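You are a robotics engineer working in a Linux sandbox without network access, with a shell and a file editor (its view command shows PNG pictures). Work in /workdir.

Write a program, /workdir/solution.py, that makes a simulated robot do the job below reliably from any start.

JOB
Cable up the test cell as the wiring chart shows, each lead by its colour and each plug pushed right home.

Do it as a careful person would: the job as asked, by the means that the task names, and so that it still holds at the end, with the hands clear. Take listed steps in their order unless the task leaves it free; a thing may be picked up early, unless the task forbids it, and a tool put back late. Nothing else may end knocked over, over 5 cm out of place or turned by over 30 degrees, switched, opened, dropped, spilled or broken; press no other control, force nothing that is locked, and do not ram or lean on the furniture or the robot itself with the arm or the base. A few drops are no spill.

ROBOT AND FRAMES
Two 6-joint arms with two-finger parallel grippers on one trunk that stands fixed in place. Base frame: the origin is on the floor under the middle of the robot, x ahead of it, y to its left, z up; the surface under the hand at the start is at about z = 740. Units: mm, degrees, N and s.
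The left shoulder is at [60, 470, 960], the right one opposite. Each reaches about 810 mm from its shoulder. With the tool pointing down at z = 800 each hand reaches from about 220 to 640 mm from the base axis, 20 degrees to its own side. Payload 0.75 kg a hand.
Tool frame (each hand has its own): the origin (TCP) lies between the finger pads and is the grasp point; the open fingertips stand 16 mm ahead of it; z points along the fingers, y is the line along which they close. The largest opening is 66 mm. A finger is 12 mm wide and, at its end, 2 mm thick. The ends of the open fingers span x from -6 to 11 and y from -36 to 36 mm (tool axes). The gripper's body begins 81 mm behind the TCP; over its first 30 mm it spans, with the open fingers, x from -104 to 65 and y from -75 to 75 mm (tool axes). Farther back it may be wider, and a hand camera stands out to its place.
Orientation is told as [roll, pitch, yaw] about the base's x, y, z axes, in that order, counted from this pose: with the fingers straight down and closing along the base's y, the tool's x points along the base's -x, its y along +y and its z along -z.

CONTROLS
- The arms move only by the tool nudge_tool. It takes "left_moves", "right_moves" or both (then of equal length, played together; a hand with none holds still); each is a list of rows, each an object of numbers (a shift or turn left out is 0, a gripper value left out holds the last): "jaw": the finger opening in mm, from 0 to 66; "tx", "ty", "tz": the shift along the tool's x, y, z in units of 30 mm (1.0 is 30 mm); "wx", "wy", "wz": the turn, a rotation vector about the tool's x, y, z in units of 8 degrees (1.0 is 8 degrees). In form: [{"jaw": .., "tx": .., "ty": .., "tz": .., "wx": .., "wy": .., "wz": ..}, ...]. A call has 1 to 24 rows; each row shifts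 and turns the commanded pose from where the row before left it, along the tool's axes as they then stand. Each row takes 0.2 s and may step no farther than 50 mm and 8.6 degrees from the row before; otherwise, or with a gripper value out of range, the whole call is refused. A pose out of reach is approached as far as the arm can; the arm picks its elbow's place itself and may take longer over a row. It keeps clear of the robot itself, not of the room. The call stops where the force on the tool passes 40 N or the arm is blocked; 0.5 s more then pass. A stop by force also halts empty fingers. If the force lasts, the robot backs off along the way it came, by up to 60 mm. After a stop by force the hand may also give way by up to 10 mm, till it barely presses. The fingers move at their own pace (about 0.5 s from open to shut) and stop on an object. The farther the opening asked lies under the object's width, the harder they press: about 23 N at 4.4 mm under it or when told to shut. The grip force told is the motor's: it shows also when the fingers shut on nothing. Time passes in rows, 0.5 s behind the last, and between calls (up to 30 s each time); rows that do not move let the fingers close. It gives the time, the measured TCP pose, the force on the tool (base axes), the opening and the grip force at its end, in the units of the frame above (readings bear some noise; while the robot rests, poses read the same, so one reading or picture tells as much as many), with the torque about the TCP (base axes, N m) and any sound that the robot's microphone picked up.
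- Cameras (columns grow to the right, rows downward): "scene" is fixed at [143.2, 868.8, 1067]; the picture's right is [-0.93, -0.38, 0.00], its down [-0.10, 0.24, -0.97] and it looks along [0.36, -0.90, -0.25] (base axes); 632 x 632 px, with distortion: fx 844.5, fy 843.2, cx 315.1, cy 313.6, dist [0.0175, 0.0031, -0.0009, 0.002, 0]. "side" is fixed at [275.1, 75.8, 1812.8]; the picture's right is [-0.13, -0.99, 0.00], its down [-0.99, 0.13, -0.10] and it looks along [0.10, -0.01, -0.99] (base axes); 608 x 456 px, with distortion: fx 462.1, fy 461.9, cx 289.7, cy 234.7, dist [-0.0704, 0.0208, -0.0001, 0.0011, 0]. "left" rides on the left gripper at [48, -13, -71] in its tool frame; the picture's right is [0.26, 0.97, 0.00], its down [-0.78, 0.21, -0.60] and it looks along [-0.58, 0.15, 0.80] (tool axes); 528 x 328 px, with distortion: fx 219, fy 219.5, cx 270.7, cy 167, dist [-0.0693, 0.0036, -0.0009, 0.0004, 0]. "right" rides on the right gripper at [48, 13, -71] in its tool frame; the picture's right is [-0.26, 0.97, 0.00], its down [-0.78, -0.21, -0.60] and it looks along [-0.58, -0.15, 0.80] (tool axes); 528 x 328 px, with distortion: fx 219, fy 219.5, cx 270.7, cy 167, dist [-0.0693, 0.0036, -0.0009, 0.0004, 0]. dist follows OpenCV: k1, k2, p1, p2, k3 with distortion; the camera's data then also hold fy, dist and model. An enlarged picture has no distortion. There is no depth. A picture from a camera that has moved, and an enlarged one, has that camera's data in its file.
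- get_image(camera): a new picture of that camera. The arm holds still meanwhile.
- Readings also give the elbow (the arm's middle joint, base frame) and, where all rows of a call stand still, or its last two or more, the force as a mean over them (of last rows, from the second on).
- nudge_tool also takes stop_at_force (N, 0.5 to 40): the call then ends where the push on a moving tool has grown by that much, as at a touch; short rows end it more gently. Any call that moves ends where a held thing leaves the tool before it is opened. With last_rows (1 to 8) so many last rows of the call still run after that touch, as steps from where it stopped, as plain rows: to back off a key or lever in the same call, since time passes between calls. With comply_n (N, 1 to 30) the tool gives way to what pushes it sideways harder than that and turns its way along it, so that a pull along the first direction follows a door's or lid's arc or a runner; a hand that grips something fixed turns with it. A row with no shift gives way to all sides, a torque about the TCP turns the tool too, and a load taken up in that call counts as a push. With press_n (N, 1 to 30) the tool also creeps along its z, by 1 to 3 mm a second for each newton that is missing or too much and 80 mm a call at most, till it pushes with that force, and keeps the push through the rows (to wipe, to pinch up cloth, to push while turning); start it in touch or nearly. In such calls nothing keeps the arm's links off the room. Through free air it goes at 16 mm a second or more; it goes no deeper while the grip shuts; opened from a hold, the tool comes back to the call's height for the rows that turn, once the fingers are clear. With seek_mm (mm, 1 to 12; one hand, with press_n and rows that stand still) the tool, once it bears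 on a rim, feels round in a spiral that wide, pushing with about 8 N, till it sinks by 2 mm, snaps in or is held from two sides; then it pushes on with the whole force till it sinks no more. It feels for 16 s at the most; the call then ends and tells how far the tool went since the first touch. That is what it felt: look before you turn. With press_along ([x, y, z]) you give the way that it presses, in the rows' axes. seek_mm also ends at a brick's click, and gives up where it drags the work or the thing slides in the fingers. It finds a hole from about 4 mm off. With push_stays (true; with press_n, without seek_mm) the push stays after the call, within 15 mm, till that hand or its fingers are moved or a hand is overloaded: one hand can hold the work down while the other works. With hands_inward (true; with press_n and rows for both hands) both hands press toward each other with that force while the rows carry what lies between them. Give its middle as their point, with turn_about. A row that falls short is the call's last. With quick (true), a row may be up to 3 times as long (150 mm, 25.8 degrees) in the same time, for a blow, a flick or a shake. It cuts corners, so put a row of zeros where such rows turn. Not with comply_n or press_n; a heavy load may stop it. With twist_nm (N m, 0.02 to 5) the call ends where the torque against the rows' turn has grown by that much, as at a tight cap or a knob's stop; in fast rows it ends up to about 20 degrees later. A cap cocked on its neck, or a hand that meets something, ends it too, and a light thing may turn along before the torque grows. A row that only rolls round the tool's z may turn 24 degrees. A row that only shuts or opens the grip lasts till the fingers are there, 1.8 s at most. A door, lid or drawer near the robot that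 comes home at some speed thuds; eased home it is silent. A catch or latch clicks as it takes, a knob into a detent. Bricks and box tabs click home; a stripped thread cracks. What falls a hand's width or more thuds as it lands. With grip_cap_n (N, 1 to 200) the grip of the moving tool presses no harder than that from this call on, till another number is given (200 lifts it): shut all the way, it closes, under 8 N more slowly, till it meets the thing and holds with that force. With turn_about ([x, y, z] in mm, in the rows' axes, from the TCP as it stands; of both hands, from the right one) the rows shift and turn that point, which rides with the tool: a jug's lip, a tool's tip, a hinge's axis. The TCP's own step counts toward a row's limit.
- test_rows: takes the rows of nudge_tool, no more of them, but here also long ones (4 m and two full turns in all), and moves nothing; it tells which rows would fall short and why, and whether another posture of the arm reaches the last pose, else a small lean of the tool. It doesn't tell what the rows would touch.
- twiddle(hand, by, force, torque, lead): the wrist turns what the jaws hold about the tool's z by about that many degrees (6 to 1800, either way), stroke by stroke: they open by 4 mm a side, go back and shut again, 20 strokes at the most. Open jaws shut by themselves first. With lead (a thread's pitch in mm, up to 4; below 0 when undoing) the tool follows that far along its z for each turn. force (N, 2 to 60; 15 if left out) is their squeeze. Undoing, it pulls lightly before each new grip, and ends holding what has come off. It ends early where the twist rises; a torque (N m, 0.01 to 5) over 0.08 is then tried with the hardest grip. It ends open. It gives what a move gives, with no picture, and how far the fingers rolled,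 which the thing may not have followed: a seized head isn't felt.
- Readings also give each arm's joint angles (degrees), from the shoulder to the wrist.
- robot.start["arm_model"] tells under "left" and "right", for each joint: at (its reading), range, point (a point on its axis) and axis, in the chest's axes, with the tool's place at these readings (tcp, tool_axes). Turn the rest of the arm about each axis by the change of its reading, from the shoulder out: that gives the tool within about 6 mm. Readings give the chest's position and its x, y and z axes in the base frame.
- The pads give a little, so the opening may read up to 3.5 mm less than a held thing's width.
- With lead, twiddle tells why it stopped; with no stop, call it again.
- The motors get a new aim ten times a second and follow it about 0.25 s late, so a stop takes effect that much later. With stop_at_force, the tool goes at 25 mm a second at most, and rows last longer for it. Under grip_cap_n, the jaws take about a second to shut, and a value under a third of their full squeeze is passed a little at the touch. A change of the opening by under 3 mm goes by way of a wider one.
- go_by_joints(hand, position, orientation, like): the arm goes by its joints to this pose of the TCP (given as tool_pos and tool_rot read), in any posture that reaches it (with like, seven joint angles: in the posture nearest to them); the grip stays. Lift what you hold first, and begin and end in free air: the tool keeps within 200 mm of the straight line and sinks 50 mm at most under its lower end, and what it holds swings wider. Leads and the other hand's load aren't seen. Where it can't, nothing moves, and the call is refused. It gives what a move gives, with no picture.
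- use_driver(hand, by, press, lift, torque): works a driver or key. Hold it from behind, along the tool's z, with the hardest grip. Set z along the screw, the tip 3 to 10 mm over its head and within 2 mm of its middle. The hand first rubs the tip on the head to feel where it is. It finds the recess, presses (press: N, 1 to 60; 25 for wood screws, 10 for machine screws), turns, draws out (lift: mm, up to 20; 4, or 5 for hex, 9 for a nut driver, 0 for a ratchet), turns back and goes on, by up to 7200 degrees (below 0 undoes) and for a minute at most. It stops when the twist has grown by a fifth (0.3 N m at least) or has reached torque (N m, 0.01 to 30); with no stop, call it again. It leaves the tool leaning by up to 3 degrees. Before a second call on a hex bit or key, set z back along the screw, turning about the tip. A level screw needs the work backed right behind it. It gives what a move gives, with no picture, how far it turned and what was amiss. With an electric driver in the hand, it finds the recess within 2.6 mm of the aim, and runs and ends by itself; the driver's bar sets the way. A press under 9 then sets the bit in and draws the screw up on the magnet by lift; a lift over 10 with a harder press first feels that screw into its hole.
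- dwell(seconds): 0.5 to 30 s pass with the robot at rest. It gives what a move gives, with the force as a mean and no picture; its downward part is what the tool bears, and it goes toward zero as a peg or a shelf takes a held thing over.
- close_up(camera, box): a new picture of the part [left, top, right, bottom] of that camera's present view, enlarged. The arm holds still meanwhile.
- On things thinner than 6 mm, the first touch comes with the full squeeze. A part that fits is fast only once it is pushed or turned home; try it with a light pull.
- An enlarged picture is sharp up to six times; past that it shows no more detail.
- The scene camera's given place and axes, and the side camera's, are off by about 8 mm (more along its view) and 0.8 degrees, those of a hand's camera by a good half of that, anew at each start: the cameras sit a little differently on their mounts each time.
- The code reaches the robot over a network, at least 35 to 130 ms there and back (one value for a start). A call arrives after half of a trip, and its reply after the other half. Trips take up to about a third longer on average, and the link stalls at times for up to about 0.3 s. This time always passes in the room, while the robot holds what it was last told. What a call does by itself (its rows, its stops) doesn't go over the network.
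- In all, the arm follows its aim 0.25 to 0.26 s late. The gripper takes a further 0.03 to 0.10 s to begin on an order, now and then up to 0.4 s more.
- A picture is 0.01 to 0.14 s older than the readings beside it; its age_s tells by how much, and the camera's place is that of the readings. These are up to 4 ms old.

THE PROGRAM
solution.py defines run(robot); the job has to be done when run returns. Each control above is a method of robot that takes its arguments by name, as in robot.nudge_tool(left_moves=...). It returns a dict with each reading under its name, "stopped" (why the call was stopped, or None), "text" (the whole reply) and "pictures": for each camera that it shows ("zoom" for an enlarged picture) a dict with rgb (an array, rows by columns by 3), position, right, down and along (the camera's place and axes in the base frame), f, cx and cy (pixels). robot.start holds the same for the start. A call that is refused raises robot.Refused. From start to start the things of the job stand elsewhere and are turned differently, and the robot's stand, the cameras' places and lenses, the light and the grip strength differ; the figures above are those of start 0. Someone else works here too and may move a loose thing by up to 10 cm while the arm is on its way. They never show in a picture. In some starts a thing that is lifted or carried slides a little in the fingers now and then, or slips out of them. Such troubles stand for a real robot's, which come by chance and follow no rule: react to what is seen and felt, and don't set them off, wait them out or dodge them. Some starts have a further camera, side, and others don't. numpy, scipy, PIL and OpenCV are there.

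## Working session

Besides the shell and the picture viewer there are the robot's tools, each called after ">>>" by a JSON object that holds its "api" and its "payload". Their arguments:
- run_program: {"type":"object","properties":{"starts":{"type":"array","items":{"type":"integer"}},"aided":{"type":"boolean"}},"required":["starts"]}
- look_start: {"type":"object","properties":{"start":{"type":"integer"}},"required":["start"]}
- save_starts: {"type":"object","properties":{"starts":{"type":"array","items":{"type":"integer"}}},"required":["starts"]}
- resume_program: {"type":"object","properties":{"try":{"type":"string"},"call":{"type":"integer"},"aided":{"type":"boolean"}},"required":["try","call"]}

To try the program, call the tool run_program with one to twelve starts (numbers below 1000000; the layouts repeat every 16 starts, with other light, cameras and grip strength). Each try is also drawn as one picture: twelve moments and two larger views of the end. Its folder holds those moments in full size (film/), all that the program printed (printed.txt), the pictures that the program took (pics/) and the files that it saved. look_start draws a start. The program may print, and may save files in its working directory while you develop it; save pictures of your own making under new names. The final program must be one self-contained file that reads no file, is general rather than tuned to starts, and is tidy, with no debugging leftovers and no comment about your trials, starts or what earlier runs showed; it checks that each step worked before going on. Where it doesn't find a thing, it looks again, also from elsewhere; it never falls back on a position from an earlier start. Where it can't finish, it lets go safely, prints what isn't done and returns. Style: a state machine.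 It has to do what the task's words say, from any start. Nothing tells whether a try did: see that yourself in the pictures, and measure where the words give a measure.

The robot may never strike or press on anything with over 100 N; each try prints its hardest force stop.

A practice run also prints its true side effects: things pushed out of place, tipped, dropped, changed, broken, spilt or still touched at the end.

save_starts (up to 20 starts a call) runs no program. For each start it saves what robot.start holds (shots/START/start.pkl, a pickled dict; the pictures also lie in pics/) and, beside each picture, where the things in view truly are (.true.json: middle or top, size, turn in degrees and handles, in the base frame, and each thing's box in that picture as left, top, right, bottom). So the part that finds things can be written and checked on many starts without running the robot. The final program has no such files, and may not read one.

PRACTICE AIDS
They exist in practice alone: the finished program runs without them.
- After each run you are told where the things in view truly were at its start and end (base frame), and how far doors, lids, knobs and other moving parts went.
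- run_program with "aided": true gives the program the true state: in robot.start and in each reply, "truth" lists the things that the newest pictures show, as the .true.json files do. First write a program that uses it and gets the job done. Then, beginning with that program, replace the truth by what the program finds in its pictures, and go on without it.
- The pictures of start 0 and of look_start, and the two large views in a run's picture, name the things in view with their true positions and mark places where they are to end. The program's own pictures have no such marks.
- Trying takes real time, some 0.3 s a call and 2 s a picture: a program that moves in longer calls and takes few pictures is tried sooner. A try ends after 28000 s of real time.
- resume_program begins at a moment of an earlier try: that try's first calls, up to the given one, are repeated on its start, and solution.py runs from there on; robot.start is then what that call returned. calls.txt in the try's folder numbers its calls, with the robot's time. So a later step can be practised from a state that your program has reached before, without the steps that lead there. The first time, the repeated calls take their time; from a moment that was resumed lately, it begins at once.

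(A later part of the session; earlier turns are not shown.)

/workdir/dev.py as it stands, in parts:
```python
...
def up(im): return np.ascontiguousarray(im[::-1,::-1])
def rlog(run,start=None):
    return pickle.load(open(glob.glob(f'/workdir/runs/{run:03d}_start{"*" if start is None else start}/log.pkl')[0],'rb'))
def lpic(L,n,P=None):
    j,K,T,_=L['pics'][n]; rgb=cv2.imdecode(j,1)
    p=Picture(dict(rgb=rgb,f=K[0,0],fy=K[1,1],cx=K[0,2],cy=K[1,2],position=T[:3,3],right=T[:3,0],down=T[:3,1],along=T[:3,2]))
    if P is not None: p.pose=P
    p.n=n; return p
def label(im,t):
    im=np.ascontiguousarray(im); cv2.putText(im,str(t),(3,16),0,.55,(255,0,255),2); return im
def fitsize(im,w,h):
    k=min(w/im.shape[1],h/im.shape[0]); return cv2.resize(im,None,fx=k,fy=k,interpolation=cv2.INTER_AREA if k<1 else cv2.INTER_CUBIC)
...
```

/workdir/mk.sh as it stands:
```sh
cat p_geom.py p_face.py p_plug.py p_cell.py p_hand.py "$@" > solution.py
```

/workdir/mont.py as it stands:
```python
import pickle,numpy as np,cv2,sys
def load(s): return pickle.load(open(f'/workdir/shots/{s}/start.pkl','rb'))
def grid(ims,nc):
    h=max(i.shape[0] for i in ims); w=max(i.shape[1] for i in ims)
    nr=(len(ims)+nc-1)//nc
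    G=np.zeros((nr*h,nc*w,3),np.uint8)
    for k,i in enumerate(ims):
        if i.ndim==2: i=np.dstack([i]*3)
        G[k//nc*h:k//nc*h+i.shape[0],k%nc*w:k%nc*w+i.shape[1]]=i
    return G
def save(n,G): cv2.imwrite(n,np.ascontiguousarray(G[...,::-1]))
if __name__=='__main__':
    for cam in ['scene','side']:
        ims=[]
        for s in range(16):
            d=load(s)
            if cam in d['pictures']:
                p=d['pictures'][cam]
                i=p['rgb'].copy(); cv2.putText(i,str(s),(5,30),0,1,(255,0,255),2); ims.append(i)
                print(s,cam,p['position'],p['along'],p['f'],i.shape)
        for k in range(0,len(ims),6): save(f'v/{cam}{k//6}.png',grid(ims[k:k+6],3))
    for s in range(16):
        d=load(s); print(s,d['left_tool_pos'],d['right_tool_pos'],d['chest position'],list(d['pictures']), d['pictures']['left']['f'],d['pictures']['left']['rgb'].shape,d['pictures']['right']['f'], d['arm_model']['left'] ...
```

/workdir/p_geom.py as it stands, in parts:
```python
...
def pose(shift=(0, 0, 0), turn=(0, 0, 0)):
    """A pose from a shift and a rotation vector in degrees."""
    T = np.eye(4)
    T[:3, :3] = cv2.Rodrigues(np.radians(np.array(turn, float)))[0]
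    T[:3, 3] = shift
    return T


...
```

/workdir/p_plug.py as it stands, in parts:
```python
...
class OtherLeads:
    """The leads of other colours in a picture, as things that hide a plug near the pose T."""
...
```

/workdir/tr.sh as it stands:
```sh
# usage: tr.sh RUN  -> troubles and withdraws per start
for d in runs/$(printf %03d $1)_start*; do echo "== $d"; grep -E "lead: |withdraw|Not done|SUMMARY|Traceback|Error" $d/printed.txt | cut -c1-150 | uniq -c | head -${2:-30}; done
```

```bash
cd /workdir && sh mk.sh p_job.py dbg.py && python3 -c "import solution" && cat dev.py res.py pushes.py
```

```text
import json,pickle,glob,sys
for f in ('p_geom.py','p_face.py','p_plug.py','p_cell.py','p_hand.py','p_job.py'): exec(open('/workdir/'+f).read())
from mont import grid,save
np.set_printoptions(linewidth=200,suppress=True,precision=2)
def lp(f):
    p=json.load(open(f[:-4]+'.json')); p['rgb']=cv2.imread(f)[...,::-1].copy(); return Picture(p)
def rp(run,n): return lp(glob.glob(f'/workdir/runs/{run:03d}_*/pics/{n:03d}_*.png')[0])
def draw(p,P,T,hiders=(),k=2,crop=None,im=None,col=None):
    if im is None: im=cv2.resize(p.rgb,None,fx=k,fy=k,interpolation=cv2.INTER_CUBIC)
    pts,_,_,c=P.outline(carry(inverse(T),p.eye)); W=carry(T,pts)
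    sh=np.ones(len(W),bool)
    for h in hiders: sh&=~h.meets(p.eye,W,margin=.6)
    uv=(p.project(W)+.5)*k-.5
    for u,cc in zip(uv[sh],c[sh]): cv2.circle(im,tuple((u*16).astype(int)),14,col or ((0,255,255) if cc else (255,0,255)),-1,cv2.LINE_AA,4)
    if crop:
        c=((uv.min(0)+uv.max(0))/2).astype(int); im=cv2.getRectSubPix(im,crop,tuple(map(float,c)))
    return im
def up(im): return np.ascontiguousarray(im[::-1,::-1])
def rlog(run,start=None):
    return pickle.load(open(glob.glob(f'/workdir/runs/{run:03d}_start{"*" if start is None else start}/log.pkl')[0],'rb'))
def lpic(L,n,P=None):
    j,K,T,_=L['pics'][n]; rgb=cv2.imdecode(j,1)
    p=Picture(dict(rgb=rgb,f=K[0,0],fy=K[1,1],cx=K[0,2],cy=K[1,2],position=T[:3,3],right=T[:3,0],down=T[:3,1],along=T[:3,2]))
    if P is not None: p.pose=P
    p.n=n; return p
def label(im,t):
    im=np.ascontiguousarray(im); cv2.putText(im,str(t),(3,16),0,.55,(255,0,255),2); return im
def fitsize(im,w,h):
    k=min(w/im.shape[1],h/im.shape[0]); return cv2.resize(im,None,fx=k,fy=k,interpolation=cv2.INTER_AREA if k<1 else cv2.INTER_CUBIC)
def show(L,ns,nc=3,w=528,h=400,out='v/m.png'):
    ims=[]
    for n in ns:
        p=lpic(L,n); im=cv2.resize(p.rgb,None,fx=2,fy=2,interpolation=cv2.INTER_CUBIC); t=f'{n} {L["pics"][n][3]}'
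        es=[k for tag,m,k in L['log'] if tag=='plug' and k['pic']['n']==n]
        if es:
            k=max(es,key=lambda k:k['share']); p.pose=k['pic']['pose']; im=draw(p,PLUGS[k['colour']],k['T'],Fingers(k['gap']).at(k['tool']),im=im); t+=f' {k["share"]:.2f}'
        for k in [k for tag,m,k in L['log'] if tag=='front' and k['pic']['n']==n]:
            p.pose=k['pic']['pose']; F=FRONTS[k['name']]
            uv=(p.project(carry(k['T'],np.c_[np.zeros(len(F.marks)),F.marks[:,:2]]))+.5)*2-.5
            for i,u in enumerate(uv): cv2.circle(im,tuple(int(v) for v in np.clip(u,-1e4,1e4)),4,(0,255,0) if i in k['marks'] else (255,0,0),-1)
        ims.append(label(fitsize(up(im),w,h),t))
    save(out,grid(ims,nc))
# usage: res.py RUN START CALL [extra.py ...]  -> builds solution.py that resumes from the state saved at that call
import sys,glob,pickle,base64,os
run,start,n=map(int,sys.argv[1:4])
L=pickle.load(open(glob.glob(f'/workdir/runs/{run:03d}_start{start}/log.pkl')[0],'rb'))
name,blob=L['snaps'][n]
open('/workdir/_res.py','w').write(f'\n_RESUME=({n},{name!r},{base64.b64encode(blob)!r})\n')
os.system('cd /workdir && sh mk.sh p_job.py dbg.py _res.py '+' '.join(sys.argv[4:])); print('resumes at',name)
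from dev import *
runs=[int(a) for a in sys.argv[1:]]
for run in runs:
  for d in sorted(glob.glob(f'runs/{run:03d}_start*')):
    L=pickle.load(open(d+'/log.pkl','rb')); cur=[]
    for tag,n,k in L['log']:
        if tag!='bear': continue
        cur.append((n,k))
        if k['relax']:
            ks=[k for _,k in cur[:-1]]; ok=k['snaps']>ks[0]['snaps'] or (len(ks)==1)
            near=min(ks,key=lambda k:abs(k['nose'][0]-0))
            print(d[5:],cur[0][0],k['colour'].ljust(6),k['socket'][0][:10].ljust(10),'try',k['pushes'],'OK  ' if ok else 'FAIL','n',len(ks),'F',round(ks[-1]['force']),'at0',near['nose'],'end',ks[-1]['nose'],'relaxed',k['nose'])
            cur=[]
```

>>> {"api": "run_program", "payload": {"starts": [0,8,9,12]}}

```text
start 0: the program ran to its end; ended at 754 s after 535 calls; force stops 0; side effects: none; picture: runs/023_start0/film.png
truly, at the start (base frame, mm): red lead middle [357.0, 366.0, 743.0]; red plug middle [487.0, 315.0, 747.0], turned -130.0 degrees; red plug middle [429.0, 246.0, 747.0], turned -130.0 degrees; green lead middle [361.0, 183.0, 743.0]; green plug middle [500.0, 170.0, 747.0], turned -114.0 degrees; green plug middle [464.0, 88.0, 747.0], turned -114.0 degrees; white lead middle [326.0, -5.0, 743.0]; white plug middle [466.0, 1.0, 746.0], turned -106.0 degrees; white plug middle [441.0, -85.0, 746.0], turned -106.0 degrees; yellow lead middle [278.0, -182.0, 743.0]; yellow plug middle [410.0, -228.0, 746.0], turned -128.0 degrees; yellow plug middle [355.0, -299.0, 746.0], turned -128.0 degrees
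truly, at the end (base frame, mm): red lead middle [426.0, 194.0, 758.0]; red plug middle [566.0, 326.0, 780.0], turned -98.0 degrees; red plug middle [523.0, 25.0, 780.0], turned -98.0 degrees; green lead middle [407.0, 144.0, 755.0]; green plug middle [547.0, 197.0, 780.0], turned -97.0 degrees; green plug middle [530.0, 79.0, 780.0], turned -98.0 degrees; white lead middle [368.0, -119.0, 756.0]; white plug middle [506.0, -90.0, 780.0], turned -96.0 degrees; white plug middle [489.0, -203.0, 780.0], turned -98.0 degrees; yellow lead middle [378.0, -195.0, 758.0]; yellow plug middle [514.0, -35.0, 780.0], turned -97.0 degrees; yellow plug middle [465.0, -378.0, 780.0], turned -100.0 degrees
8
   grip Grip(tilt=22, swivel=0, lean=0, height=4.5)
   [502] sightings [([34.0, 341.0], 0, 1.18), ([-21.0, 332.0], -160, 1.09)]
   [502] plug 0.67 [ 567.18  330.98  750.14    4.71  -28.42 -174.45] in hand [  50.02   23.44  -69.18    6.52  -26.64 -166.61] 
red lead: the plug is not where it was seen
[502] choose red  t=705.3
[502] find red  t=705.3
   [504] sightings [([-0.0, 11.0], -10, 0.81)]
   [506] sightings [([1.0, 340.0], 0, 0.87)]
   [508] sightings []
   [510] sightings []
   [512] sightings []
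   [514] sightings []
   [516] sightings [([1.0, 321.0], 0, 1.08)]
[516] choose red  t=730.1
[516] approach red ('stop station', 'STOP') t=730.1
   grip Grip(tilt=22, swivel=0, lean=0, height=4.5)
   [518] sightings [([32.0, 340.0], 0, 1.18), ([-23.0, 332.0], -160, 1.06)]
   [518] plug 0.5 [ 558.05  324.48  749.08    4.22  -32.19 -169.29] in hand [  38.07   15.76  -70.58    5.96  -30.43 -161.02] 
red lead: the plug is not where it was seen
[518] choose red  t=733.6
[518] inspect red  t=733.6
[520] check yellow ('network switch', '2') t=426.6
   [522] front network switch [-2.71  2.4  -0.44  0.73  0.53  0.3 ] 5 / 23
   [523] plug 1.0 [ 477.52 -385.3   778.92    0.99    1.23  -10.25] in hand [ 15.01   4.89 -41.43   0.88   1.04  -1.61] ('SEAT', array([ 0.77,  0.49, -0.63,  0.16,  0.76, -1.64]))
[523] inspect yellow  t=741.1
[523] check white ('cell camera', 'USB') t=741.1
   [525] front cell camera [-2.31  1.35 -0.83  0.26  1.01  0.24] 8 / 17
   [526] plug 1.0 [ 503.77 -212.01  779.07    0.82    2.04   -8.97] in hand [ 10.18  -2.2  -42.31   0.41   2.45  -0.55] ('SEAT', array([-1.12,  0.38, -0.12,  0.4 ,  1.08, -0.41]))
[526] inspect white  t=744.2
[526] check white ('controller', 'USB') t=744.2
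   [528] front controller [-2.34  1.57 -0.7   0.17  0.63  0.33] 6 / 46
   [529] plug 1.0 [520.59 -98.73 779.12   0.49   3.02  -6.52] in hand [ 13.58   1.21 -39.8    0.26   2.99   2.22] ('SEAT', array([-0.58, -0.04, -0.19,  0.09,  2.42,  1.84]))
[529] inspect white  t=746.5
[529] check yellow ('controller', 'LAN') t=746.5
   [531] front controller [-2.78  2.   -0.72  0.2   0.79  0.2 ] 10 / 46
   [532] plug 1.0 [528.81 -44.08 779.18   1.26   1.76  -6.98] in hand [ 14.93   2.58 -42.08   1.22   1.89   1.9 ] ('SEAT', array([-0.28, -0.2 , -0.1 ,  0.91,  1.06,  1.52]))
[532] inspect yellow  t=748.5
[532] finish yellow  t=748.5
[535] report yellow  t=753.9
Not done: the red lead is not home in socket STOP of the stop station.
SUMMARY home 7 picks 16 calls 535 real 1604 cpu 44

start 8: the program ran to its end; ended at 1000 s after 717 calls; force stops 1, the hardest at 40 N; side effects: none; picture: runs/023_start8/film.png
truly, at the start (base frame, mm): red lead middle [325.0, 325.0, 743.0]; red plug middle [453.0, 381.0, 747.0], turned -85.0 degrees; red plug middle [461.0, 291.0, 747.0], turned -85.0 degrees; green lead middle [307.0, 79.0, 745.0]; green plug middle [443.0, 109.0, 747.0], turned -95.0 degrees; green plug middle [435.0, 20.0, 747.0], turned -98.0 degrees; white lead middle [315.0, -45.0, 743.0]; white plug middle [455.0, -45.0, 746.0], turned -108.0 degrees; white plug middle [427.0, -130.0, 746.0], turned -108.0 degrees; yellow lead middle [276.0, -299.0, 743.0]; yellow plug middle [378.0, -203.0, 746.0], turned -66.0 degrees; yellow plug middle [416.0, -285.0, 746.0], turned -66.0 degrees
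truly, at the end (base frame, mm): red lead middle [410.0, 355.0, 745.0]; red plug middle [566.0, 327.0, 779.0], turned -98.0 degrees; red plug middle [490.0, 330.0, 747.0], turned -89.0 degrees; green lead middle [410.0, 164.0, 757.0]; green plug middle [547.0, 198.0, 780.0], turned -98.0 degrees; green plug middle [530.0, 79.0, 780.0], turned -98.0 degrees; white lead middle [369.0, -149.0, 755.0]; white plug middle [506.0, -90.0, 780.0], turned -97.0 degrees; white plug middle [490.0, -203.0, 780.0], turned -98.0 degrees; yellow lead middle [378.0, -188.0, 758.0]; yellow plug middle [514.0, -35.0, 780.0], turned -98.0 degrees; yellow plug middle [464.0, -378.0, 780.0], turned -98.0 degrees
 F [-10.8  -3.6  -0.7] M [0.06 0.14 0.  ]
   [692] bear 6 nose [-15.3   -8.94  -8.1 ] [ 0.3  1.4 -1.1] F [-14.5  -2.4  -0.4] M [ 0.03  0.16 -0.04]
   [693] bear 0 nose [-15.41  -9.87  -7.75] [ 0.5  1.5 -1.3] F [-4.  -0.7 -0.7] M [-0.06 -0.02  0.06]
[693] withdraw red  t=967.6
   [694] step to [532. 318. 790.] miss [-0.22 -0.64  1.    0.04  0.3  -0.1 ] F [-16.9   3.2   2.4] 11.6
[694] sight red  t=968.7
   [695] step nose [-44.97  -5.12  -2.14] turn [ 0.25  0.25 -0.24] F [ 7.9 -3.1 -5.9] 11.6
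   [696] plug 0.94 [519.46 324.08 785.31   0.87 -19.72  -7.82] in hand [ -1.49   0.02  -0.01   1.85 -24.87   0.95] 
red lead: the plug sits askew in the fingers
[696] put_down red  t=971.1
   [697] step to [489. 328. 807.] miss [ 9.43  2.39  4.79  0.02 -1.61  0.12] F [-8.6  2.3  0.9] 11.6
   [698] step to [489. 328. 765.] miss [-1.14 -0.82 -0.7  -0.09 -0.08 -0.37] F [1.8 0.1 2.8] 11.6
[698] let_go red  t=977.6
   [699] jaw 28.7 28.8 F [-1.7  0.7  2. ]
[699] choose red  t=979.0
[699] inspect red  t=979.0
[702] check yellow ('network switch', '2') t=274.9
   [704] front network switch [ 2.2   0.5   1.92  0.57 -1.33  0.33] 7 / 23
   [705] plug 1.0 [ 482.11 -383.13  781.04    1.     -0.77   -9.28] in hand [ 16.96   0.43 -41.32   1.33  -0.58   0.01] ('SEAT', array([-0.34,  0.28, -0.87,  0.48,  0.65, -0.04]))
[705] inspect yellow  t=987.9
[705] check white ('cell camera', 'USB') t=987.9
   [707] front cell camera [ 0.63  1.06 -0.24  0.46  0.13  0.23] 9 / 17
   [708] plug 1.0 [ 506.27 -206.82  779.91    0.89    1.84   -8.9 ] in hand [ 18.56   1.72 -39.8    0.83   1.81   0.03] ('SEAT', array([-0.75,  0.36,  0.15,  0.28,  1.78,  0.16]))
[708] inspect white  t=990.7
[708] check white ('controller', 'USB') t=990.7
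   [710] front controller [ 1.18  2.33 -0.43  0.24  0.14  0.43] 7 / 46
   [711] plug 1.0 [521.36 -92.72 779.39   0.72   1.36  -7.45] in hand [ 18.6    2.58 -39.26   0.97   1.3    1.58] ('SEAT', array([-0.89,  0.11, -0.18,  0.38,  1.27,  1.14]))
[711] inspect white  t=993.1
[711] check yellow ('controller', 'LAN') t=993.1
   [713] front controller [ 0.51  3.   -0.42  0.36  0.18  0.71] 11 / 46
   [714] plug 1.0 [530.23 -37.83 779.22  -0.23   0.33  -7.85] in hand [ 17.9    2.45 -41.01  -0.37   0.13   1.21] ('SEAT', array([-0.08,  0.04, -0.36, -0.62,  0.13,  0.47]))
[714] inspect yellow  t=994.9
[714] finish yellow  t=994.9
[717] report yellow  t=1000.1
Not done: the red lead is not home in socket STOP of the stop station.
SUMMARY home 7 picks 15 calls 717 real 2616 cpu 48

start 9: the program ran to its end; ended at 711 s after 589 calls; force stops 0; side effects: none; picture: runs/023_start9/film.png
truly, at the start (base frame, mm): red lead middle [378.0, 314.0, 743.0]; red plug middle [471.0, 402.0, 747.0], turned -66.0 degrees; red plug middle [526.0, 339.0, 747.0], turned -66.0 degrees; green lead middle [314.0, 139.0, 743.0]; green plug middle [445.0, 169.0, 747.0], turned -97.0 degrees; green plug middle [444.0, 79.0, 747.0], turned -98.0 degrees; white lead middle [333.0, -135.0, 744.0]; white plug middle [439.0, -49.0, 746.0], turned -66.0 degrees; white plug middle [477.0, -131.0, 746.0], turned -67.0 degrees; yellow lead middle [265.0, -277.0, 743.0]; yellow plug middle [395.0, -232.0, 747.0], turned -96.0 degrees; yellow plug middle [399.0, -332.0, 746.0], turned -92.0 degrees
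truly, at the end (base frame, mm): red lead middle [378.0, 314.0, 743.0]; red plug middle [471.0, 402.0, 747.0], turned -66.0 degrees; red plug middle [526.0, 339.0, 747.0], turned -66.0 degrees; green lead middle [314.0, 139.0, 743.0]; green plug middle [445.0, 169.0, 747.0], turned -97.0 degrees; green plug middle [444.0, 79.0, 747.0], turned -98.0 degrees; white lead middle [370.0, -119.0, 757.0]; white plug middle [506.0, -89.0, 780.0], turned -98.0 degrees; white plug middle [490.0, -203.0, 780.0], turned -97.0 degrees; yellow lead middle [378.0, -195.0, 756.0]; yellow plug middle [514.0, -35.0, 780.0], turned -97.0 degrees; yellow plug middle [465.0, -378.0, 780.0], turned -98.0 degrees
15 nose [ 5.47  1.34 -1.57] [-0.2  0.1  0.4] F [-13.3  -4.4  -2.3] M [-0.04  0.25 -0.03]
   [569] bear 18 nose [ 5.77  1.47 -1.56] [-0.3  0.1  0.7] F [-15.9  -7.3  -1.9] M [ 0.13  0.22 -0.07]
   [570] bear 21 nose [ 6.58  1.72 -0.85] [-0.3 -0.1  0.7] F [-17.7  -7.5  -2.8] M [ 0.17  0.24 -0.04]
   [571] {} F [-19.9  -5.5   0.3] gap 16.1 ['heard: snap'] 
   [571] bear 24 nose [10.78  1.61  1.27] [-0.2 -0.4  0.8] F [-19.1  -7.8  -0.1] M [ 0.07  0.24 -0.05]
   [572] bear 0 nose [10.89  1.43  1.27] [-0.1 -0.4  0.5] F [ 2.   2.8 -0.7] M [-0.23  0.08 -0.08]
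[572] release white  t=692.5
   [573] jaw 35 34.8 F [ 1.5  2.6 -0.8]
   [574] step to [ 471. -198.  842.] miss [ 0.8   0.57 -0.02  0.09 -0.2   0.14] F [ 7.5  5.8 -4.8] 34.8
[574] choose white  t=696.4
[574] inspect white  t=696.4
[574] check yellow ('network switch', '2') t=696.4
   [576] front network switch [-2.16 -0.78 -0.07 -0.33  0.94  0.28] 6 / 23
   [577] plug 1.0 [ 473.03 -375.57  779.06    0.75    1.92   -7.42] in hand [ 12.27  -1.22 -46.55   0.41   2.58  -0.25] ('SEAT', array([ 0.76,  0.36, -0.85,  0.96,  1.03, -0.23]))
[577] inspect yellow  t=699.0
[577] check white ('cell camera', 'USB') t=699.0
   [579] front cell camera [-0.96 -0.96 -0.28 -0.34  0.74 -0.11] 8 / 17
   [580] plug 1.0 [ 499.96 -201.71  779.87    0.13    3.5    -7.13] in hand [ 16.54   0.09 -39.89  -0.18   3.42   0.59] ('SEAT', array([-0.61,  0.19,  0.15,  0.22,  2.75,  0.68]))
[580] inspect white  t=701.9
[580] check white ('controller', 'USB') t=701.9
   [582] front controller [ 0.2  -2.54  0.23 -0.44 -0.35 -0.21] 7 / 46
   [583] plug 1.0 [517.85 -88.85 779.93   0.19   0.41  -7.82] in hand [ 18.32  -1.93 -39.21   0.3    0.06  -0.02] ('SEAT', array([-0.03,  0.2 , -0.3 ,  0.6 ,  0.77,  0.52]))
[583] inspect white  t=704.3
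[583] check yellow ('controller', 'LAN') t=704.3
   [585] front controller [ 0.57 -3.09  0.52 -0.41 -0.58 -0.87] 11 / 46
   [586] plug 1.0 [526.15 -35.28 780.07  -0.53   0.27  -8.17] in hand [ 19.88  -2.71 -40.18  -0.31  -0.12  -0.23] ('SEAT', array([ 0.25, -0.04, -0.45, -0.13,  0.81,  0.83]))
[586] inspect yellow  t=706.1
[586] finish yellow  t=706.1
[589] report yellow  t=711.4
Not done: the green lead is not home in socket ENABLE of the controller.
Not done: the green lead is not home in socket ENABLE of the enabling switch.
Not done: the red lead is not home in socket STOP of the controller.
Not done: the red lead is not home in socket STOP of the stop station.
SUMMARY home 4 picks 38 calls 589 real 1496 cpu 63

start 12: the program ran to its end; ended at 1166 s after 897 calls; force stops 0; side effects: none; picture: runs/023_start12/film.png
truly, at the start (base frame, mm): red lead middle [300.0, 381.0, 743.0]; red plug middle [425.0, 316.0, 747.0], turned -136.0 degrees; red plug middle [359.0, 254.0, 747.0], turned -136.0 degrees; green lead middle [315.0, 101.0, 743.0]; green plug middle [441.0, 160.0, 747.0], turned -84.0 degrees; green plug middle [452.0, 71.0, 747.0], turned -83.0 degrees; white lead middle [331.0, -89.0, 743.0]; white plug middle [467.0, -56.0, 746.0], turned -95.0 degrees; white plug middle [459.0, -146.0, 746.0], turned -95.0 degrees; yellow lead middle [273.0, -262.0, 743.0]; yellow plug middle [407.0, -221.0, 746.0], turned -92.0 degrees; yellow plug middle [405.0, -311.0, 746.0], turned -92.0 degrees
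truly, at the end (base frame, mm): red lead middle [416.0, 369.0, 746.0]; red plug middle [565.0, 327.0, 779.0], turned -99.0 degrees; red plug middle [496.0, 328.0, 747.0], turned -95.0 degrees; green lead middle [410.0, 166.0, 756.0]; green plug middle [546.0, 198.0, 780.0], turned -98.0 degrees; green plug middle [530.0, 79.0, 780.0], turned -98.0 degrees; white lead middle [368.0, -144.0, 755.0]; white plug middle [506.0, -89.0, 780.0], turned -98.0 degrees; white plug middle [490.0, -203.0, 780.0], turned -98.0 degrees; yellow lead middle [379.0, -188.0, 759.0]; yellow plug middle [514.0, -35.0, 780.0], turned -98.0 degrees; yellow plug middle [465.0, -378.0, 780.0], turned -98.0 degrees
.1  11.7] M [ 0.13  0.26 -0.02]
   [872] bear 12 nose [ 1.76 -8.68  2.56] [-1.6  0.5  0.3] F [-24.1  -1.6  12.5] M [-0.01  0.33  0.07]
   [873] bear 0 nose [ 1.4  -9.15  2.62] [-2.2  0.6  0.8] F [ 2.4 -1.6  7. ] M [ 0.14  0.07 -0.05]
[873] withdraw red  t=1132.8
   [874] step to [538. 322. 797.] miss [-3.39 -3.3  -5.62 -0.8   0.81  0.81] F [11.  -3.2 -4.8] 12.1
[874] sight red  t=1135.2
   [875] step nose [-43.49  -6.99   0.17] turn [-0.17  0.17  0.57] F [10.3 -3.7 -3.1] 12.1
   [876] plug 0.99 [524.4  325.74 784.09  -0.39  -7.56  -7.56] in hand [ -0.47   0.     2.63  -0.24 -29.54   0.31] 
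red lead: the plug sits askew in the fingers
[876] put_down red  t=1137.4
   [877] step to [493. 330. 805.] miss [ 1.3   4.44 -3.47 -0.82  0.46  1.62] F [-8.   3.   0.2] 12.1
   [878] step to [493. 330. 763.] miss [ 2.64  0.44  4.96 -0.03 -0.97  0.69] F [-7.5  2.8 11.9] 12.1
[878] let_go red  t=1142.4
   [879] jaw 28.7 28.9 F [-3.4  1.8  0. ]
[879] choose red  t=1144.6
[879] inspect red  t=1144.6
[882] check yellow ('network switch', '2') t=338.8
   [884] front network switch [ 1.32 -0.44  1.59  0.19 -1.3   0.27] 8 / 23
   [885] plug 0.99 [ 480.85 -380.39  780.93    0.84   -0.76   -8.26] in hand [ 17.58  -0.89 -39.42   0.87  -0.7    0.16] ('SEAT', array([ 0.98,  0.38, -0.68,  0.7 ,  0.6 ,  0.04]))
[885] inspect yellow  t=1153.4
[885] check white ('cell camera', 'USB') t=1153.4
   [887] front cell camera [ 0.45 -0.48 -0.02  0.17  0.03  0.02] 9 / 17
   [888] plug 1.0 [ 504.19 -204.37  779.84    0.57    0.52   -8.29] in hand [ 14.51  -1.88 -41.29   0.14   0.65   0.38] ('SEAT', array([-0.63,  0.24, -0.15,  0.36,  0.54,  0.04]))
[888] inspect white  t=1156.4
[888] check white ('controller', 'USB') t=1156.4
   [890] front controller [ 1.47  0.35  0.26  0.1  -0.19  0.25] 7 / 46
   [891] plug 1.0 [520.06 -90.16 779.8    0.83   0.81  -7.98] in hand [ 19.87  -1.13 -40.01   0.48   0.65   0.14] ('SEAT', array([-0.44,  0.29, -0.46,  0.68,  1.05,  0.05]))
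[891] inspect white  t=1158.8
[891] check yellow ('controller', 'LAN') t=1158.8
   [893] front controller [ 1.49  1.06  0.32  0.16 -0.12  0.33] 11 / 46
   [894] plug 1.0 [528.66 -35.29 780.03  -0.12   0.02  -7.54] in hand [ 20.92   0.76 -38.41  -0.04  -0.19   0.42] ('SEAT', array([ 0.14,  0.12, -0.29, -0.28,  0.13,  0.41]))
[894] inspect yellow  t=1160.7
[894] finish yellow  t=1160.7
[897] report yellow  t=1165.8
Not done: the red lead is not home in socket STOP of the stop station.
SUMMARY home 7 picks 15 calls 897 real 3101 cpu 46
```

```bash
cd /workdir && sh tr.sh 23 40
```

```text
== runs/023_start0
      1 [194] withdraw yellow  t=257.9
      1 white lead: the plug is not where it was seen
      1 [290] withdraw white  t=388.2
      1 red lead: the plug is not in its socket
      7 red lead: the plug is not where it was seen
      1 Not done: the red lead is not home in socket STOP of the stop station.
      1 SUMMARY home 7 picks 16 calls 535 real 1604 cpu 44
== runs/023_start12
      1 [124] withdraw yellow  t=158.0
      1 [142] withdraw yellow  t=180.1
      1 [197] withdraw white  t=254.4
      1 [326] withdraw red  t=426.9
      1 red lead: the plug is not in its socket
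      1 [501] withdraw red  t=664.5
      1 [520] withdraw red  t=689.8
      1 red lead: the plug sits askew in the fingers
      1 [554] withdraw red  t=740.6
      1 [575] withdraw red  t=765.6
      1 red lead: the plug sits askew in the fingers
      1 red lead: the socket is not to be seen
      1 [646] withdraw red  t=852.7
      1 [670] withdraw red  t=878.1
      1 [693] withdraw red  t=904.8
      1 red lead: the plug sits askew in the fingers
      1 [740] withdraw red  t=964.1
      1 red lead: the socket is not to be seen
      1 [786] withdraw red  t=1021.4
      1 [805] withdraw red  t=1046.4
      1 red lead: the socket is not to be seen
      1 [850] withdraw red  t=1102.7
      1 [873] withdraw red  t=1132.8
      1 red lead: the plug sits askew in the fingers
      1 Not done: the red lead is not home in socket STOP of the stop station.
      1 SUMMARY home 7 picks 15 calls 897 real 3101 cpu 46
== runs/023_start8
      1 [304] withdraw red  t=410.1
      1 red lead: the plug is not in its socket
      1 red lead: no loose plug is to be seen
      1 [461] withdraw red  t=646.5
      1 [478] withdraw red  t=668.7
      1 red lead: the plug sits askew in the fingers
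      1 [513] withdraw red  t=719.0
      1 [528] withdraw red  t=740.4
      1 red lead: the plug sits askew in the fingers
      1 [573] withdraw red  t=803.0
      1 red lead: the plug sits askew in the fingers
      1 [621] withdraw red  t=869.1
      1 [642] withdraw red  t=892.4
      1 [657] withdraw red  t=913.1
      1 red lead: the plug sits askew in the fingers
      1 [693] withdraw red  t=967.6
      1 red lead: the plug sits askew in the fingers
      1 Not done: the red lead is not home in socket STOP of the stop station.
      1 SUMMARY home 7 picks 15 calls 717 real 2616 cpu 48
== runs/023_start9
      8 green lead: one of its devices is not to be seen
      8 red lead: one of its devices is not to be seen
      1 white lead: the plug slipped out
      1 [500] withdraw yellow  t=596.1
      1 white lead: the plug slipped out
      1 Not done: the green lead is not home in socket ENABLE of the controller.
      1 Not done: the green lead is not home in socket ENABLE of the enabling switch.
      1 Not done: the red lead is not home in socket STOP of the controller.
      1 Not done: the red lead is not home in socket STOP of the stop station.
      1 SUMMARY home 4 picks 38 calls 589 real 1496 cpu 63
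```

View /workdir/runs/023_start8/film.png

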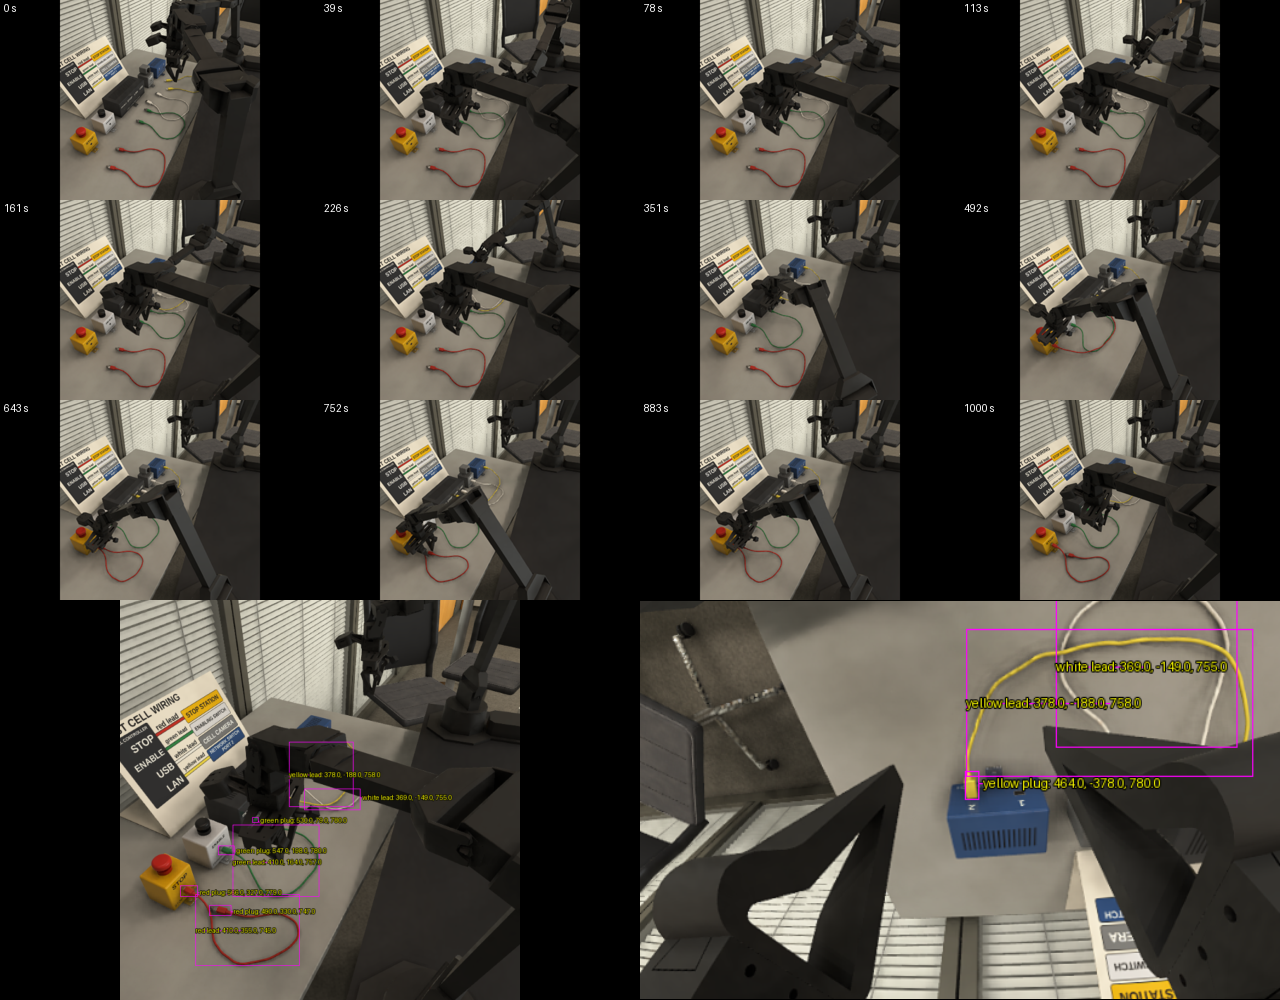

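```bash
cd /workdir && for s in 0 8 12; do echo "=== $s"; grep -n -B14 -A8 "not in its socket" runs/023_start$s/printed.txt | cut -c1-220; done; grep -n -i "stop.*force\|force.*stop\|stopped" runs/023_start8/printed.txt | cut -c1-250 | head
```

```text
=== 0
523-   [393] front controller [-1.18  1.85 -0.33  0.26 -0.28  0.35] 10 / 46
524-   [394] plug 0.98 [542.18  78.19 779.81  -0.4    2.1   -7.76] in hand [ 14.63  -0.32 -38.55  -0.49   1.62   0.28] ('SEAT', array([-0.53, -0.12,  0.13, -0.81,  2.35,  0.23]))
525-[394] inspect green  t=527.3
526-[394] check green ('enabling switch', 'ENABLE') t=527.3
527-   [396] front enabling switch [-0.11 -0.07 -0.44  0.39  0.5  -0.03] 15 / 24
528-   [397] plug 1.0 [557.76 195.46 778.9    0.93   1.34  -7.44] in hand [ 13.94  -0.11 -43.46   1.02   1.75   0.64] ('SEAT', array([ 0.04, -0.2 , -0.66,  0.44,  0.9 ,  0.62]))
529-[397] inspect green  t=529.9
530-[397] check red ('stop station', 'STOP') t=529.9
531-   [399] front stop station [ 0.43  0.45 -0.33  0.16  0.83 -0.07] 11 / 19
532-   [400] plug none
533-   [402] front stop station [-0.27  0.41  0.21 -0.04  0.05 -0.04] 11 / 19
534-   [403] plug none
535-   [405] front stop station [ 0.76 -0.06 -0.06  0.05 -0.11  0.01] 11 / 19
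536-   [406] plug none
537:red lead: the plug is not in its socket
538-[406] choose red  t=535.7
539-[406] find red  t=535.7
540-   [408] sightings [([-0.0, 11.0], -10, 0.78)]
541-   [410] sightings [([1.0, 340.0], 0, 0.88)]
542-   [412] sightings []
543-   [414] sightings []
544-   [416] sightings []
545-   [418] sightings []
=== 8
490-   [367] front controller [ 1.77  2.59  0.14 -0.31 -0.16  0.01] 10 / 46
491-   [368] plug 0.94 [540.54  71.27 780.65  -1.89   3.53  -8.15] in hand [ 16.7   -0.13 -37.77  -2.29   3.31   0.07] ('SEAT', array([-0.92, -0.21,  0.51, -1.83,  3.55,  0.31]))
492-[368] inspect green  t=498.0
493-[368] check green ('enabling switch', 'ENABLE') t=498.0
494-   [370] front enabling switch [ 0.8   1.31  0.24  0.22 -0.01 -0.11] 15 / 24
495-   [371] plug 1.0 [558.97 191.11 779.68   0.82   1.35  -7.48] in hand [ 15.38   4.3  -43.95   1.1    1.64   0.68] ('SEAT', array([-0.23,  0.02, -0.57,  0.5 ,  1.42,  0.56]))
496-[371] inspect green  t=500.5
497-[371] check red ('stop station', 'STOP') t=500.5
498-   [373] front stop station [ 1.06  0.49  0.74  0.71 -0.59 -0.19] 11 / 19
499-   [374] plug none
500-   [376] front stop station [-0.    0.87  0.09  0.05 -0.01  0.01] 10 / 19
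501-   [377] plug none
502-   [379] front stop station [-0.35 -1.34 -0.16 -0.09  0.04  0.02] 11 / 19
503-   [380] plug none
504:red lead: the plug is not in its socket
505-[380] choose red  t=506.2
506-[380] find red  t=506.2
507-   [382] sightings []
508-   [384] sightings []
509-   [386] sightings []
510-   [388] sightings []
511-   [390] sightings []
512-   [392] sightings []
=== 12
554-   [427] front controller [ 0.2   0.3  -0.41 -0.28  0.1  -0.2 ] 10 / 46
555-   [428] plug 0.98 [543.65  76.34 779.89  -0.9    1.71  -8.61] in hand [ 15.67  -1.08 -36.69  -1.18   1.06  -0.29] ('SEAT', array([-0.95, -0.29,  0.29, -0.75,  1.54,  0.03]))
556-[428] inspect green  t=558.1
557-[428] check green ('enabling switch', 'ENABLE') t=558.1
558-   [430] front enabling switch [ 0.57  0.65  0.3   0.03  0.15 -0.26] 15 / 24
559-   [431] plug 0.96 [560.35 195.75 779.99   0.07   0.71  -7.5 ] in hand [ 16.95   2.57 -43.3    0.52   0.84   0.19] ('SEAT', array([-1.36, -0.04, -0.31, -0.01,  0.57,  0.65]))
560-[431] inspect green  t=560.5
561-[431] check red ('stop station', 'STOP') t=560.5
562-   [433] front stop station [ 0.95  0.5   1.03  0.07 -0.5  -0.25] 11 / 19
563-   [434] plug none
564-   [436] front stop station [ 0.21  0.41 -0.16 -0.02  0.01 -0.08] 11 / 19
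565-   [437] plug none
566-   [439] front stop station [-0.05 -0.57 -0.02  0.09  0.13  0.04] 11 / 19
567-   [440] plug none
568:red lead: the plug is not in its socket
569-[440] choose red  t=566.0
570-[440] find red  t=566.0
571-   [442] sightings [([1.0, 4.0], -10, 0.83)]
572-   [444] sightings [([1.0, 340.0], 10, 0.77)]
573-   [446] sightings []
574-   [448] sightings []
575-   [450] sightings []
576-   [452] sightings []
722:   [566] {} F [ 0.5 -0.1  1.8] gap 11.9 ['stopped in row 12 (left hand): the force on the tool passed its limit at 40 N (the readings are from after the stop); the commanded pose is now the measured one'] 
```

```bash
cd /workdir && head -75 runs/023_start9/printed.txt | cut -c1-200; grep -n -B14 -A6 "slipped out" runs/023_start9/printed.txt | cut -c1-220
```

```text
[0] choose   t=0.0
[1] survey green  t=0.0
   [3] jaw 66 65.9 F [ 6.1 -6.6 -0.6]
   tips True [ 53.62 -12.21 -78.73]
   [6] search 0.73 [512.08 -62.96 793.     0.     0.   -20.  ]
   [7] search 0.74 [504.57 -60.22 796.     0.     0.   -20.  ]
   [7] front controller [ 2.28  0.09 -1.21  1.53 -2.27  3.98] 45 / 46
     skew [ 3.53  0.    2.6   0.3   3.21 -0.39]
   [9] search 0.94 [544.73 162.66 781.7    2.98  -0.42 -16.03]
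   [10] search 0.94 [544.73 162.66 781.7    2.98  -0.42 -16.03]
   [10] front enabling switch [-2.09 -0.15  1.48  0.09 -0.43  0.69] 24 / 24
     skew [ 3.4  -0.08  7.58  4.88  3.16  2.08]
   [9] search 0.78 [592.18 268.13 776.63   2.98  -0.4  -15.13]
   [11] search 0.85 [583.44 267.4  781.63   0.03   0.26 -20.12]
   [11] front stop station [-0.84 -0.37  0.95  0.98 -1.07  0.13] 17 / 19
     skew [ 3.1  -0.09  8.21  5.88  3.45  2.31]
   [13] search 0.92 [571.59 283.7  776.     0.     0.   -15.77]
   [13] front stop station [-0.32  0.1   0.43 -0.12 -0.23 -4.12] 19 / 19
     skew [ 7.82  0.26  2.33  1.29  3.99 -3.88]
   [15] search 0.92 [570.77 307.92 777.63   2.99  -0.33 -12.67]
   [15] front stop station [-1.98 -0.41  1.03 -1.03  0.11  0.61] 19 / 19
     skew [ 9.05  0.09  0.86  1.44  4.1  -4.03]
   [17] search 0.95 [545.16 165.72 779.     0.     0.   -13.11]
   [17] front enabling switch [-2.   -0.05  1.06 -0.26  0.52  0.59] 24 / 24
     skew [10.38  0.08  1.24  0.61  3.74 -4.97]
   [19] search 0.94 [547.92 176.92 779.     0.     0.   -11.6 ]
   [19] front enabling switch [-1.85 -0.37  1.1   0.96 -0.16  0.84] 24 / 24
     skew [10.96  0.11  1.26  0.4   3.63 -5.43]
   [21] search 0.21 [503.3  -44.27 783.26  -2.99   0.34 -12.91]
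   [21] front controller [ 0. -0.  0.  0.  0. -0.] 0 / 46
   [23] search 0.21 [503.55 -43.19 785.21  -2.99   0.34 -12.91]
   [23] front controller [ 0.  0.  0.  0.  0. -0.] 0 / 46
green lead: one of its devices is not to be seen
[23] choose green  t=25.8
[23] survey green  t=25.8
   [25] jaw 66 65.9 F [ 5.8 -5.8 -2.8]
   tips True [ 53.58 -12.29 -78.77]
   [28] search 0.85 [502.23 -58.23 779.09  -2.99   0.26 -10.  ]
   [29] search 0.83 [502.23 -58.23 779.09  -2.99   0.26 -10.  ]
   [29] front controller [-2.19  0.91  0.9  -0.66  0.33 -2.76] 45 / 46
     skew [ 3.75 -0.3   2.34  0.65  3.11 -0.6 ]
   [31] search 0.93 [542.91 160.94 782.54   2.98  -0.41 -15.82]
   [32] search 0.93 [543.18 161.9  782.59   2.98  -0.41 -15.82]
   [32] front enabling switch [-0.89 -0.41  0.66 -0.3  -0.38  0.39] 24 / 24
     skew [2.36 0.19 8.52 4.33 2.85 1.05]
   [31] search 0.82 [591.49 270.49 778.     0.     0.   -19.78]
   [33] search 0.85 [582.61 269.43 783.     0.     0.   -19.78]
   [33] front stop station [ 1.17  1.08 -0.63  0.84 -0.96  0.94] 17 / 19
     skew [1.72 0.31 9.32 4.99 3.13 1.02]
   [35] search 0.97 [574.15 287.2  777.     0.     0.   -19.21]
   [35] front stop station [-0.03 -0.02  0.02  0.11 -0.58  0.87] 19 / 19
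     skew [ 6.25 -0.    3.09  1.47  3.92 -3.7 ]
   [37] search 0.92 [571.63 306.79 777.63   3.    -0.21  -7.9 ]
   [37] front stop station [-1.4   0.01  0.77 -1.14 -0.12 -4.32] 19 / 19
     skew [ 7.47 -0.14  1.52  1.49  4.04 -4.04]
   [39] search 0.91 [547.02 165.74 779.     0.     0.   -13.18]
   [39] front enabling switch [-1.84 -0.7   1.17 -0.26  0.49  0.75] 24 / 24
     skew [ 9.05 -0.33  1.71  0.69  3.71 -4.92]
   [41] search 0.92 [549.41 176.89 779.     0.     0.   -11.65]
   [41] front enabling switch [-1.97 -0.56  0.93  1.01 -0.21  0.84] 24 / 24
     skew [ 9.72 -0.49  1.6   0.52  3.63 -5.33]
   [43] search 0.21 [502.93 -51.93 784.35  -5.95   0.94 -17.91]
   [43] front controller [ 0.  0.  0. -0. -0. -0.] 0 / 46
   [45] search 0.2 [504.13 -44.18 785.26  -2.99   0.34 -12.92]
   [45] front controller [-0.  0. -0.  0.  0.  0.] 0 / 46
green lead: one of its devices is not to be seen
[45] choose green  t=50.6
[45] survey green  t=50.6
   [47] jaw 66 65.9 F [ 5.  -6.4 -1.6]
   tips True [ 53.56 -12.3  -78.78]
   [50] search 0.86 [502.07 -59.16 780.14  -2.99   0.26 -10.  ]
   [51] search 0.81 [502.07 -59.16 780.14  -2.99   0.26 -10.  ]
   [51] front controller [-1.52  1.02  0.46 -0.64  0.4  -2.87] 45 / 46
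     skew [ 3.75 -0.28  2.38  0.64  3.07 -0.6 ]
   [53] search 0.91 [543.   162.11 782.59   2.98  -0.41 -15.79]
620-[425] approach white ('controller', 'USB') t=489.6
621-   grip Grip(tilt=22, swivel=0, lean=0, height=4.5)
622-   [427] sightings [([-74.0, -53.0], 30, 1.28)]
623-   [427] plug 1.0 [448.2  -44.59 741.85  -1.81   1.54  23.91] in hand [ 17.83   0.52 -73.49  -1.63   1.66   2.29] 
624-   grip Grip(tilt=22, swivel=0, lean=0, height=4.5)
625-[427] grasp white  t=493.3
626-   [428] step to [430. -53. 781.] miss [-0.04 -1.14 -0.89 -0.06 -0.03 -0.01] F [-5.6 -5.5  3.2] 30.0
627-   [429] plug 1.0 [447.73 -44.09 742.88  -1.66   2.28  23.93] in hand [  0.99   1.7  -21.84  -1.08   0.69   0.04] 
628-   [430] step to [429. -52. 770.] miss [ 0.36 -0.21  1.19  0.13  0.09  0.08] F [-5.3 -6.1  3.3] 30.0
629-   [431] adv to [429. -52. 758.] miss [ 0.87 -0.12  0.61 -0.13  0.18  0.2 ] F [-4.8 -6.1  3.9] 30.0
630-   [432] plug 1.0 [447.86 -43.89 743.27  -1.91   2.31  23.99] in hand [-0.48  0.58 -0.21 -1.33 -0.14 -0.15] 
631-   [433] jaw 0 16.2 F [-5.2 -6.1  3.1]
632-[433] carry white  t=501.6
633-   [434] step to [430. -52. 800.] miss [-1.2  -1.1  -6.23 -0.71  0.52 -0.04] F [ 1.   3.  -6.5] 0.1
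634:white lead: the plug slipped out
635-[434] let_go white  t=503.6
636-   [435] jaw 33 33.1 F [ 0.9  1.5 -5.3]
637-[435] choose white  t=504.9
638-[435] find white  t=504.9
639-   [438] sightings [([-16.0, -128.0], 30, 1.26), ([-62.0, -57.0], 20, 1.24)]
640-[438] choose white  t=509.3
--
758-   grip Grip(tilt=22, swivel=0, lean=0, height=4.5)
759-   [529] sightings [([-26.0, -131.0], 20, 1.28)]
760-   [529] plug 0.99 [ 485.23 -129.68  742.03   -1.04    2.34   11.3 ] in hand [ 13.46   2.92 -82.57  -0.89   3.29 -10.32] 
761-   grip Grip(tilt=29, swivel=0, lean=0, height=4.5)
762-[529] grasp white  t=634.1
763-   [530] step to [ 464. -134.  781.] miss [ 0.57  0.16  1.25  0.03 -0.17  0.18] F [-3.5 -5.3  3.6] 29.9
764-   [531] plug 1.0 [ 486.03 -126.    744.19   -0.81    2.25   11.52] in hand [  1.79   3.33 -23.09  -0.58   0.06   0.05] 
765-   [532] step to [ 464. -130.  771.] miss [-0.71 -0.13  0.03  0.04 -0.16 -0.05] F [-4.4 -3.9  2.8] 29.9
766-   [533] adv to [ 464. -130.  759.] miss [-0.51  1.05  0.24  0.01 -0.06  0.15] F [-4.4 -5.4  3.5] 29.9
767-   [534] plug 0.97 [ 486.42 -125.41  744.3    -0.29    1.23   11.81] in hand [ 0.78 -0.74 -0.43 -0.17 -1.01  0.15] 
768-   [535] jaw 0 16.2 F [-4.2 -5.7  2.5]
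769-[535] carry white  t=642.6
770-   [536] {} F [-1.4 -2.4  0.6] gap 0.0 ['stopped in row 11 (right hand): the held thing left the tool; the commanded pose is now the measured one'] 
771-   [537] step to [ 417. -121.  820.] miss [ 1.1   2.22  0.73  0.2  -0.36 -0.15] F [-4.6 -5.3  2.9] 0.0
772:white lead: the plug slipped out
773-[537] let_go white  t=646.3
774-   [538] jaw 33 33.0 F [-3.9 -5.1  2.6]
775-[538] choose white  t=647.7
776-[538] find white  t=647.7
777-   [540] sightings [([-27.0, -140.0], 10, 1.28)]
778-[540] choose white  t=650.1
```

```bash
cd /workdir && cat > q2.py <<'E'
from dev import *
ims=[]
for s,ns in ((0,(400,403)),(8,(374,)),(12,(434,))):
    L=rlog(23,s)
    for n in ns:
        p=lpic(L,n)
        T=pose((566+14,324,780),(0,0,-8))
        k=[k for tag,m,k in L['log'] if tag=='front' and k['pic']['n']==n-1][0]; T=k['T']
        o=OtherLeads(p,'red',T)
        im=p.rgb.copy(); im2=im.copy(); im2[o.cover>.45]=(0,0,255)
        ims+=[label(fitsize(up(im),320,320),n),fitsize(up(im2),320,320)]
save('v/m.png',grid(ims,4))
E
python3 q2.py
```

```text
(no output)
```

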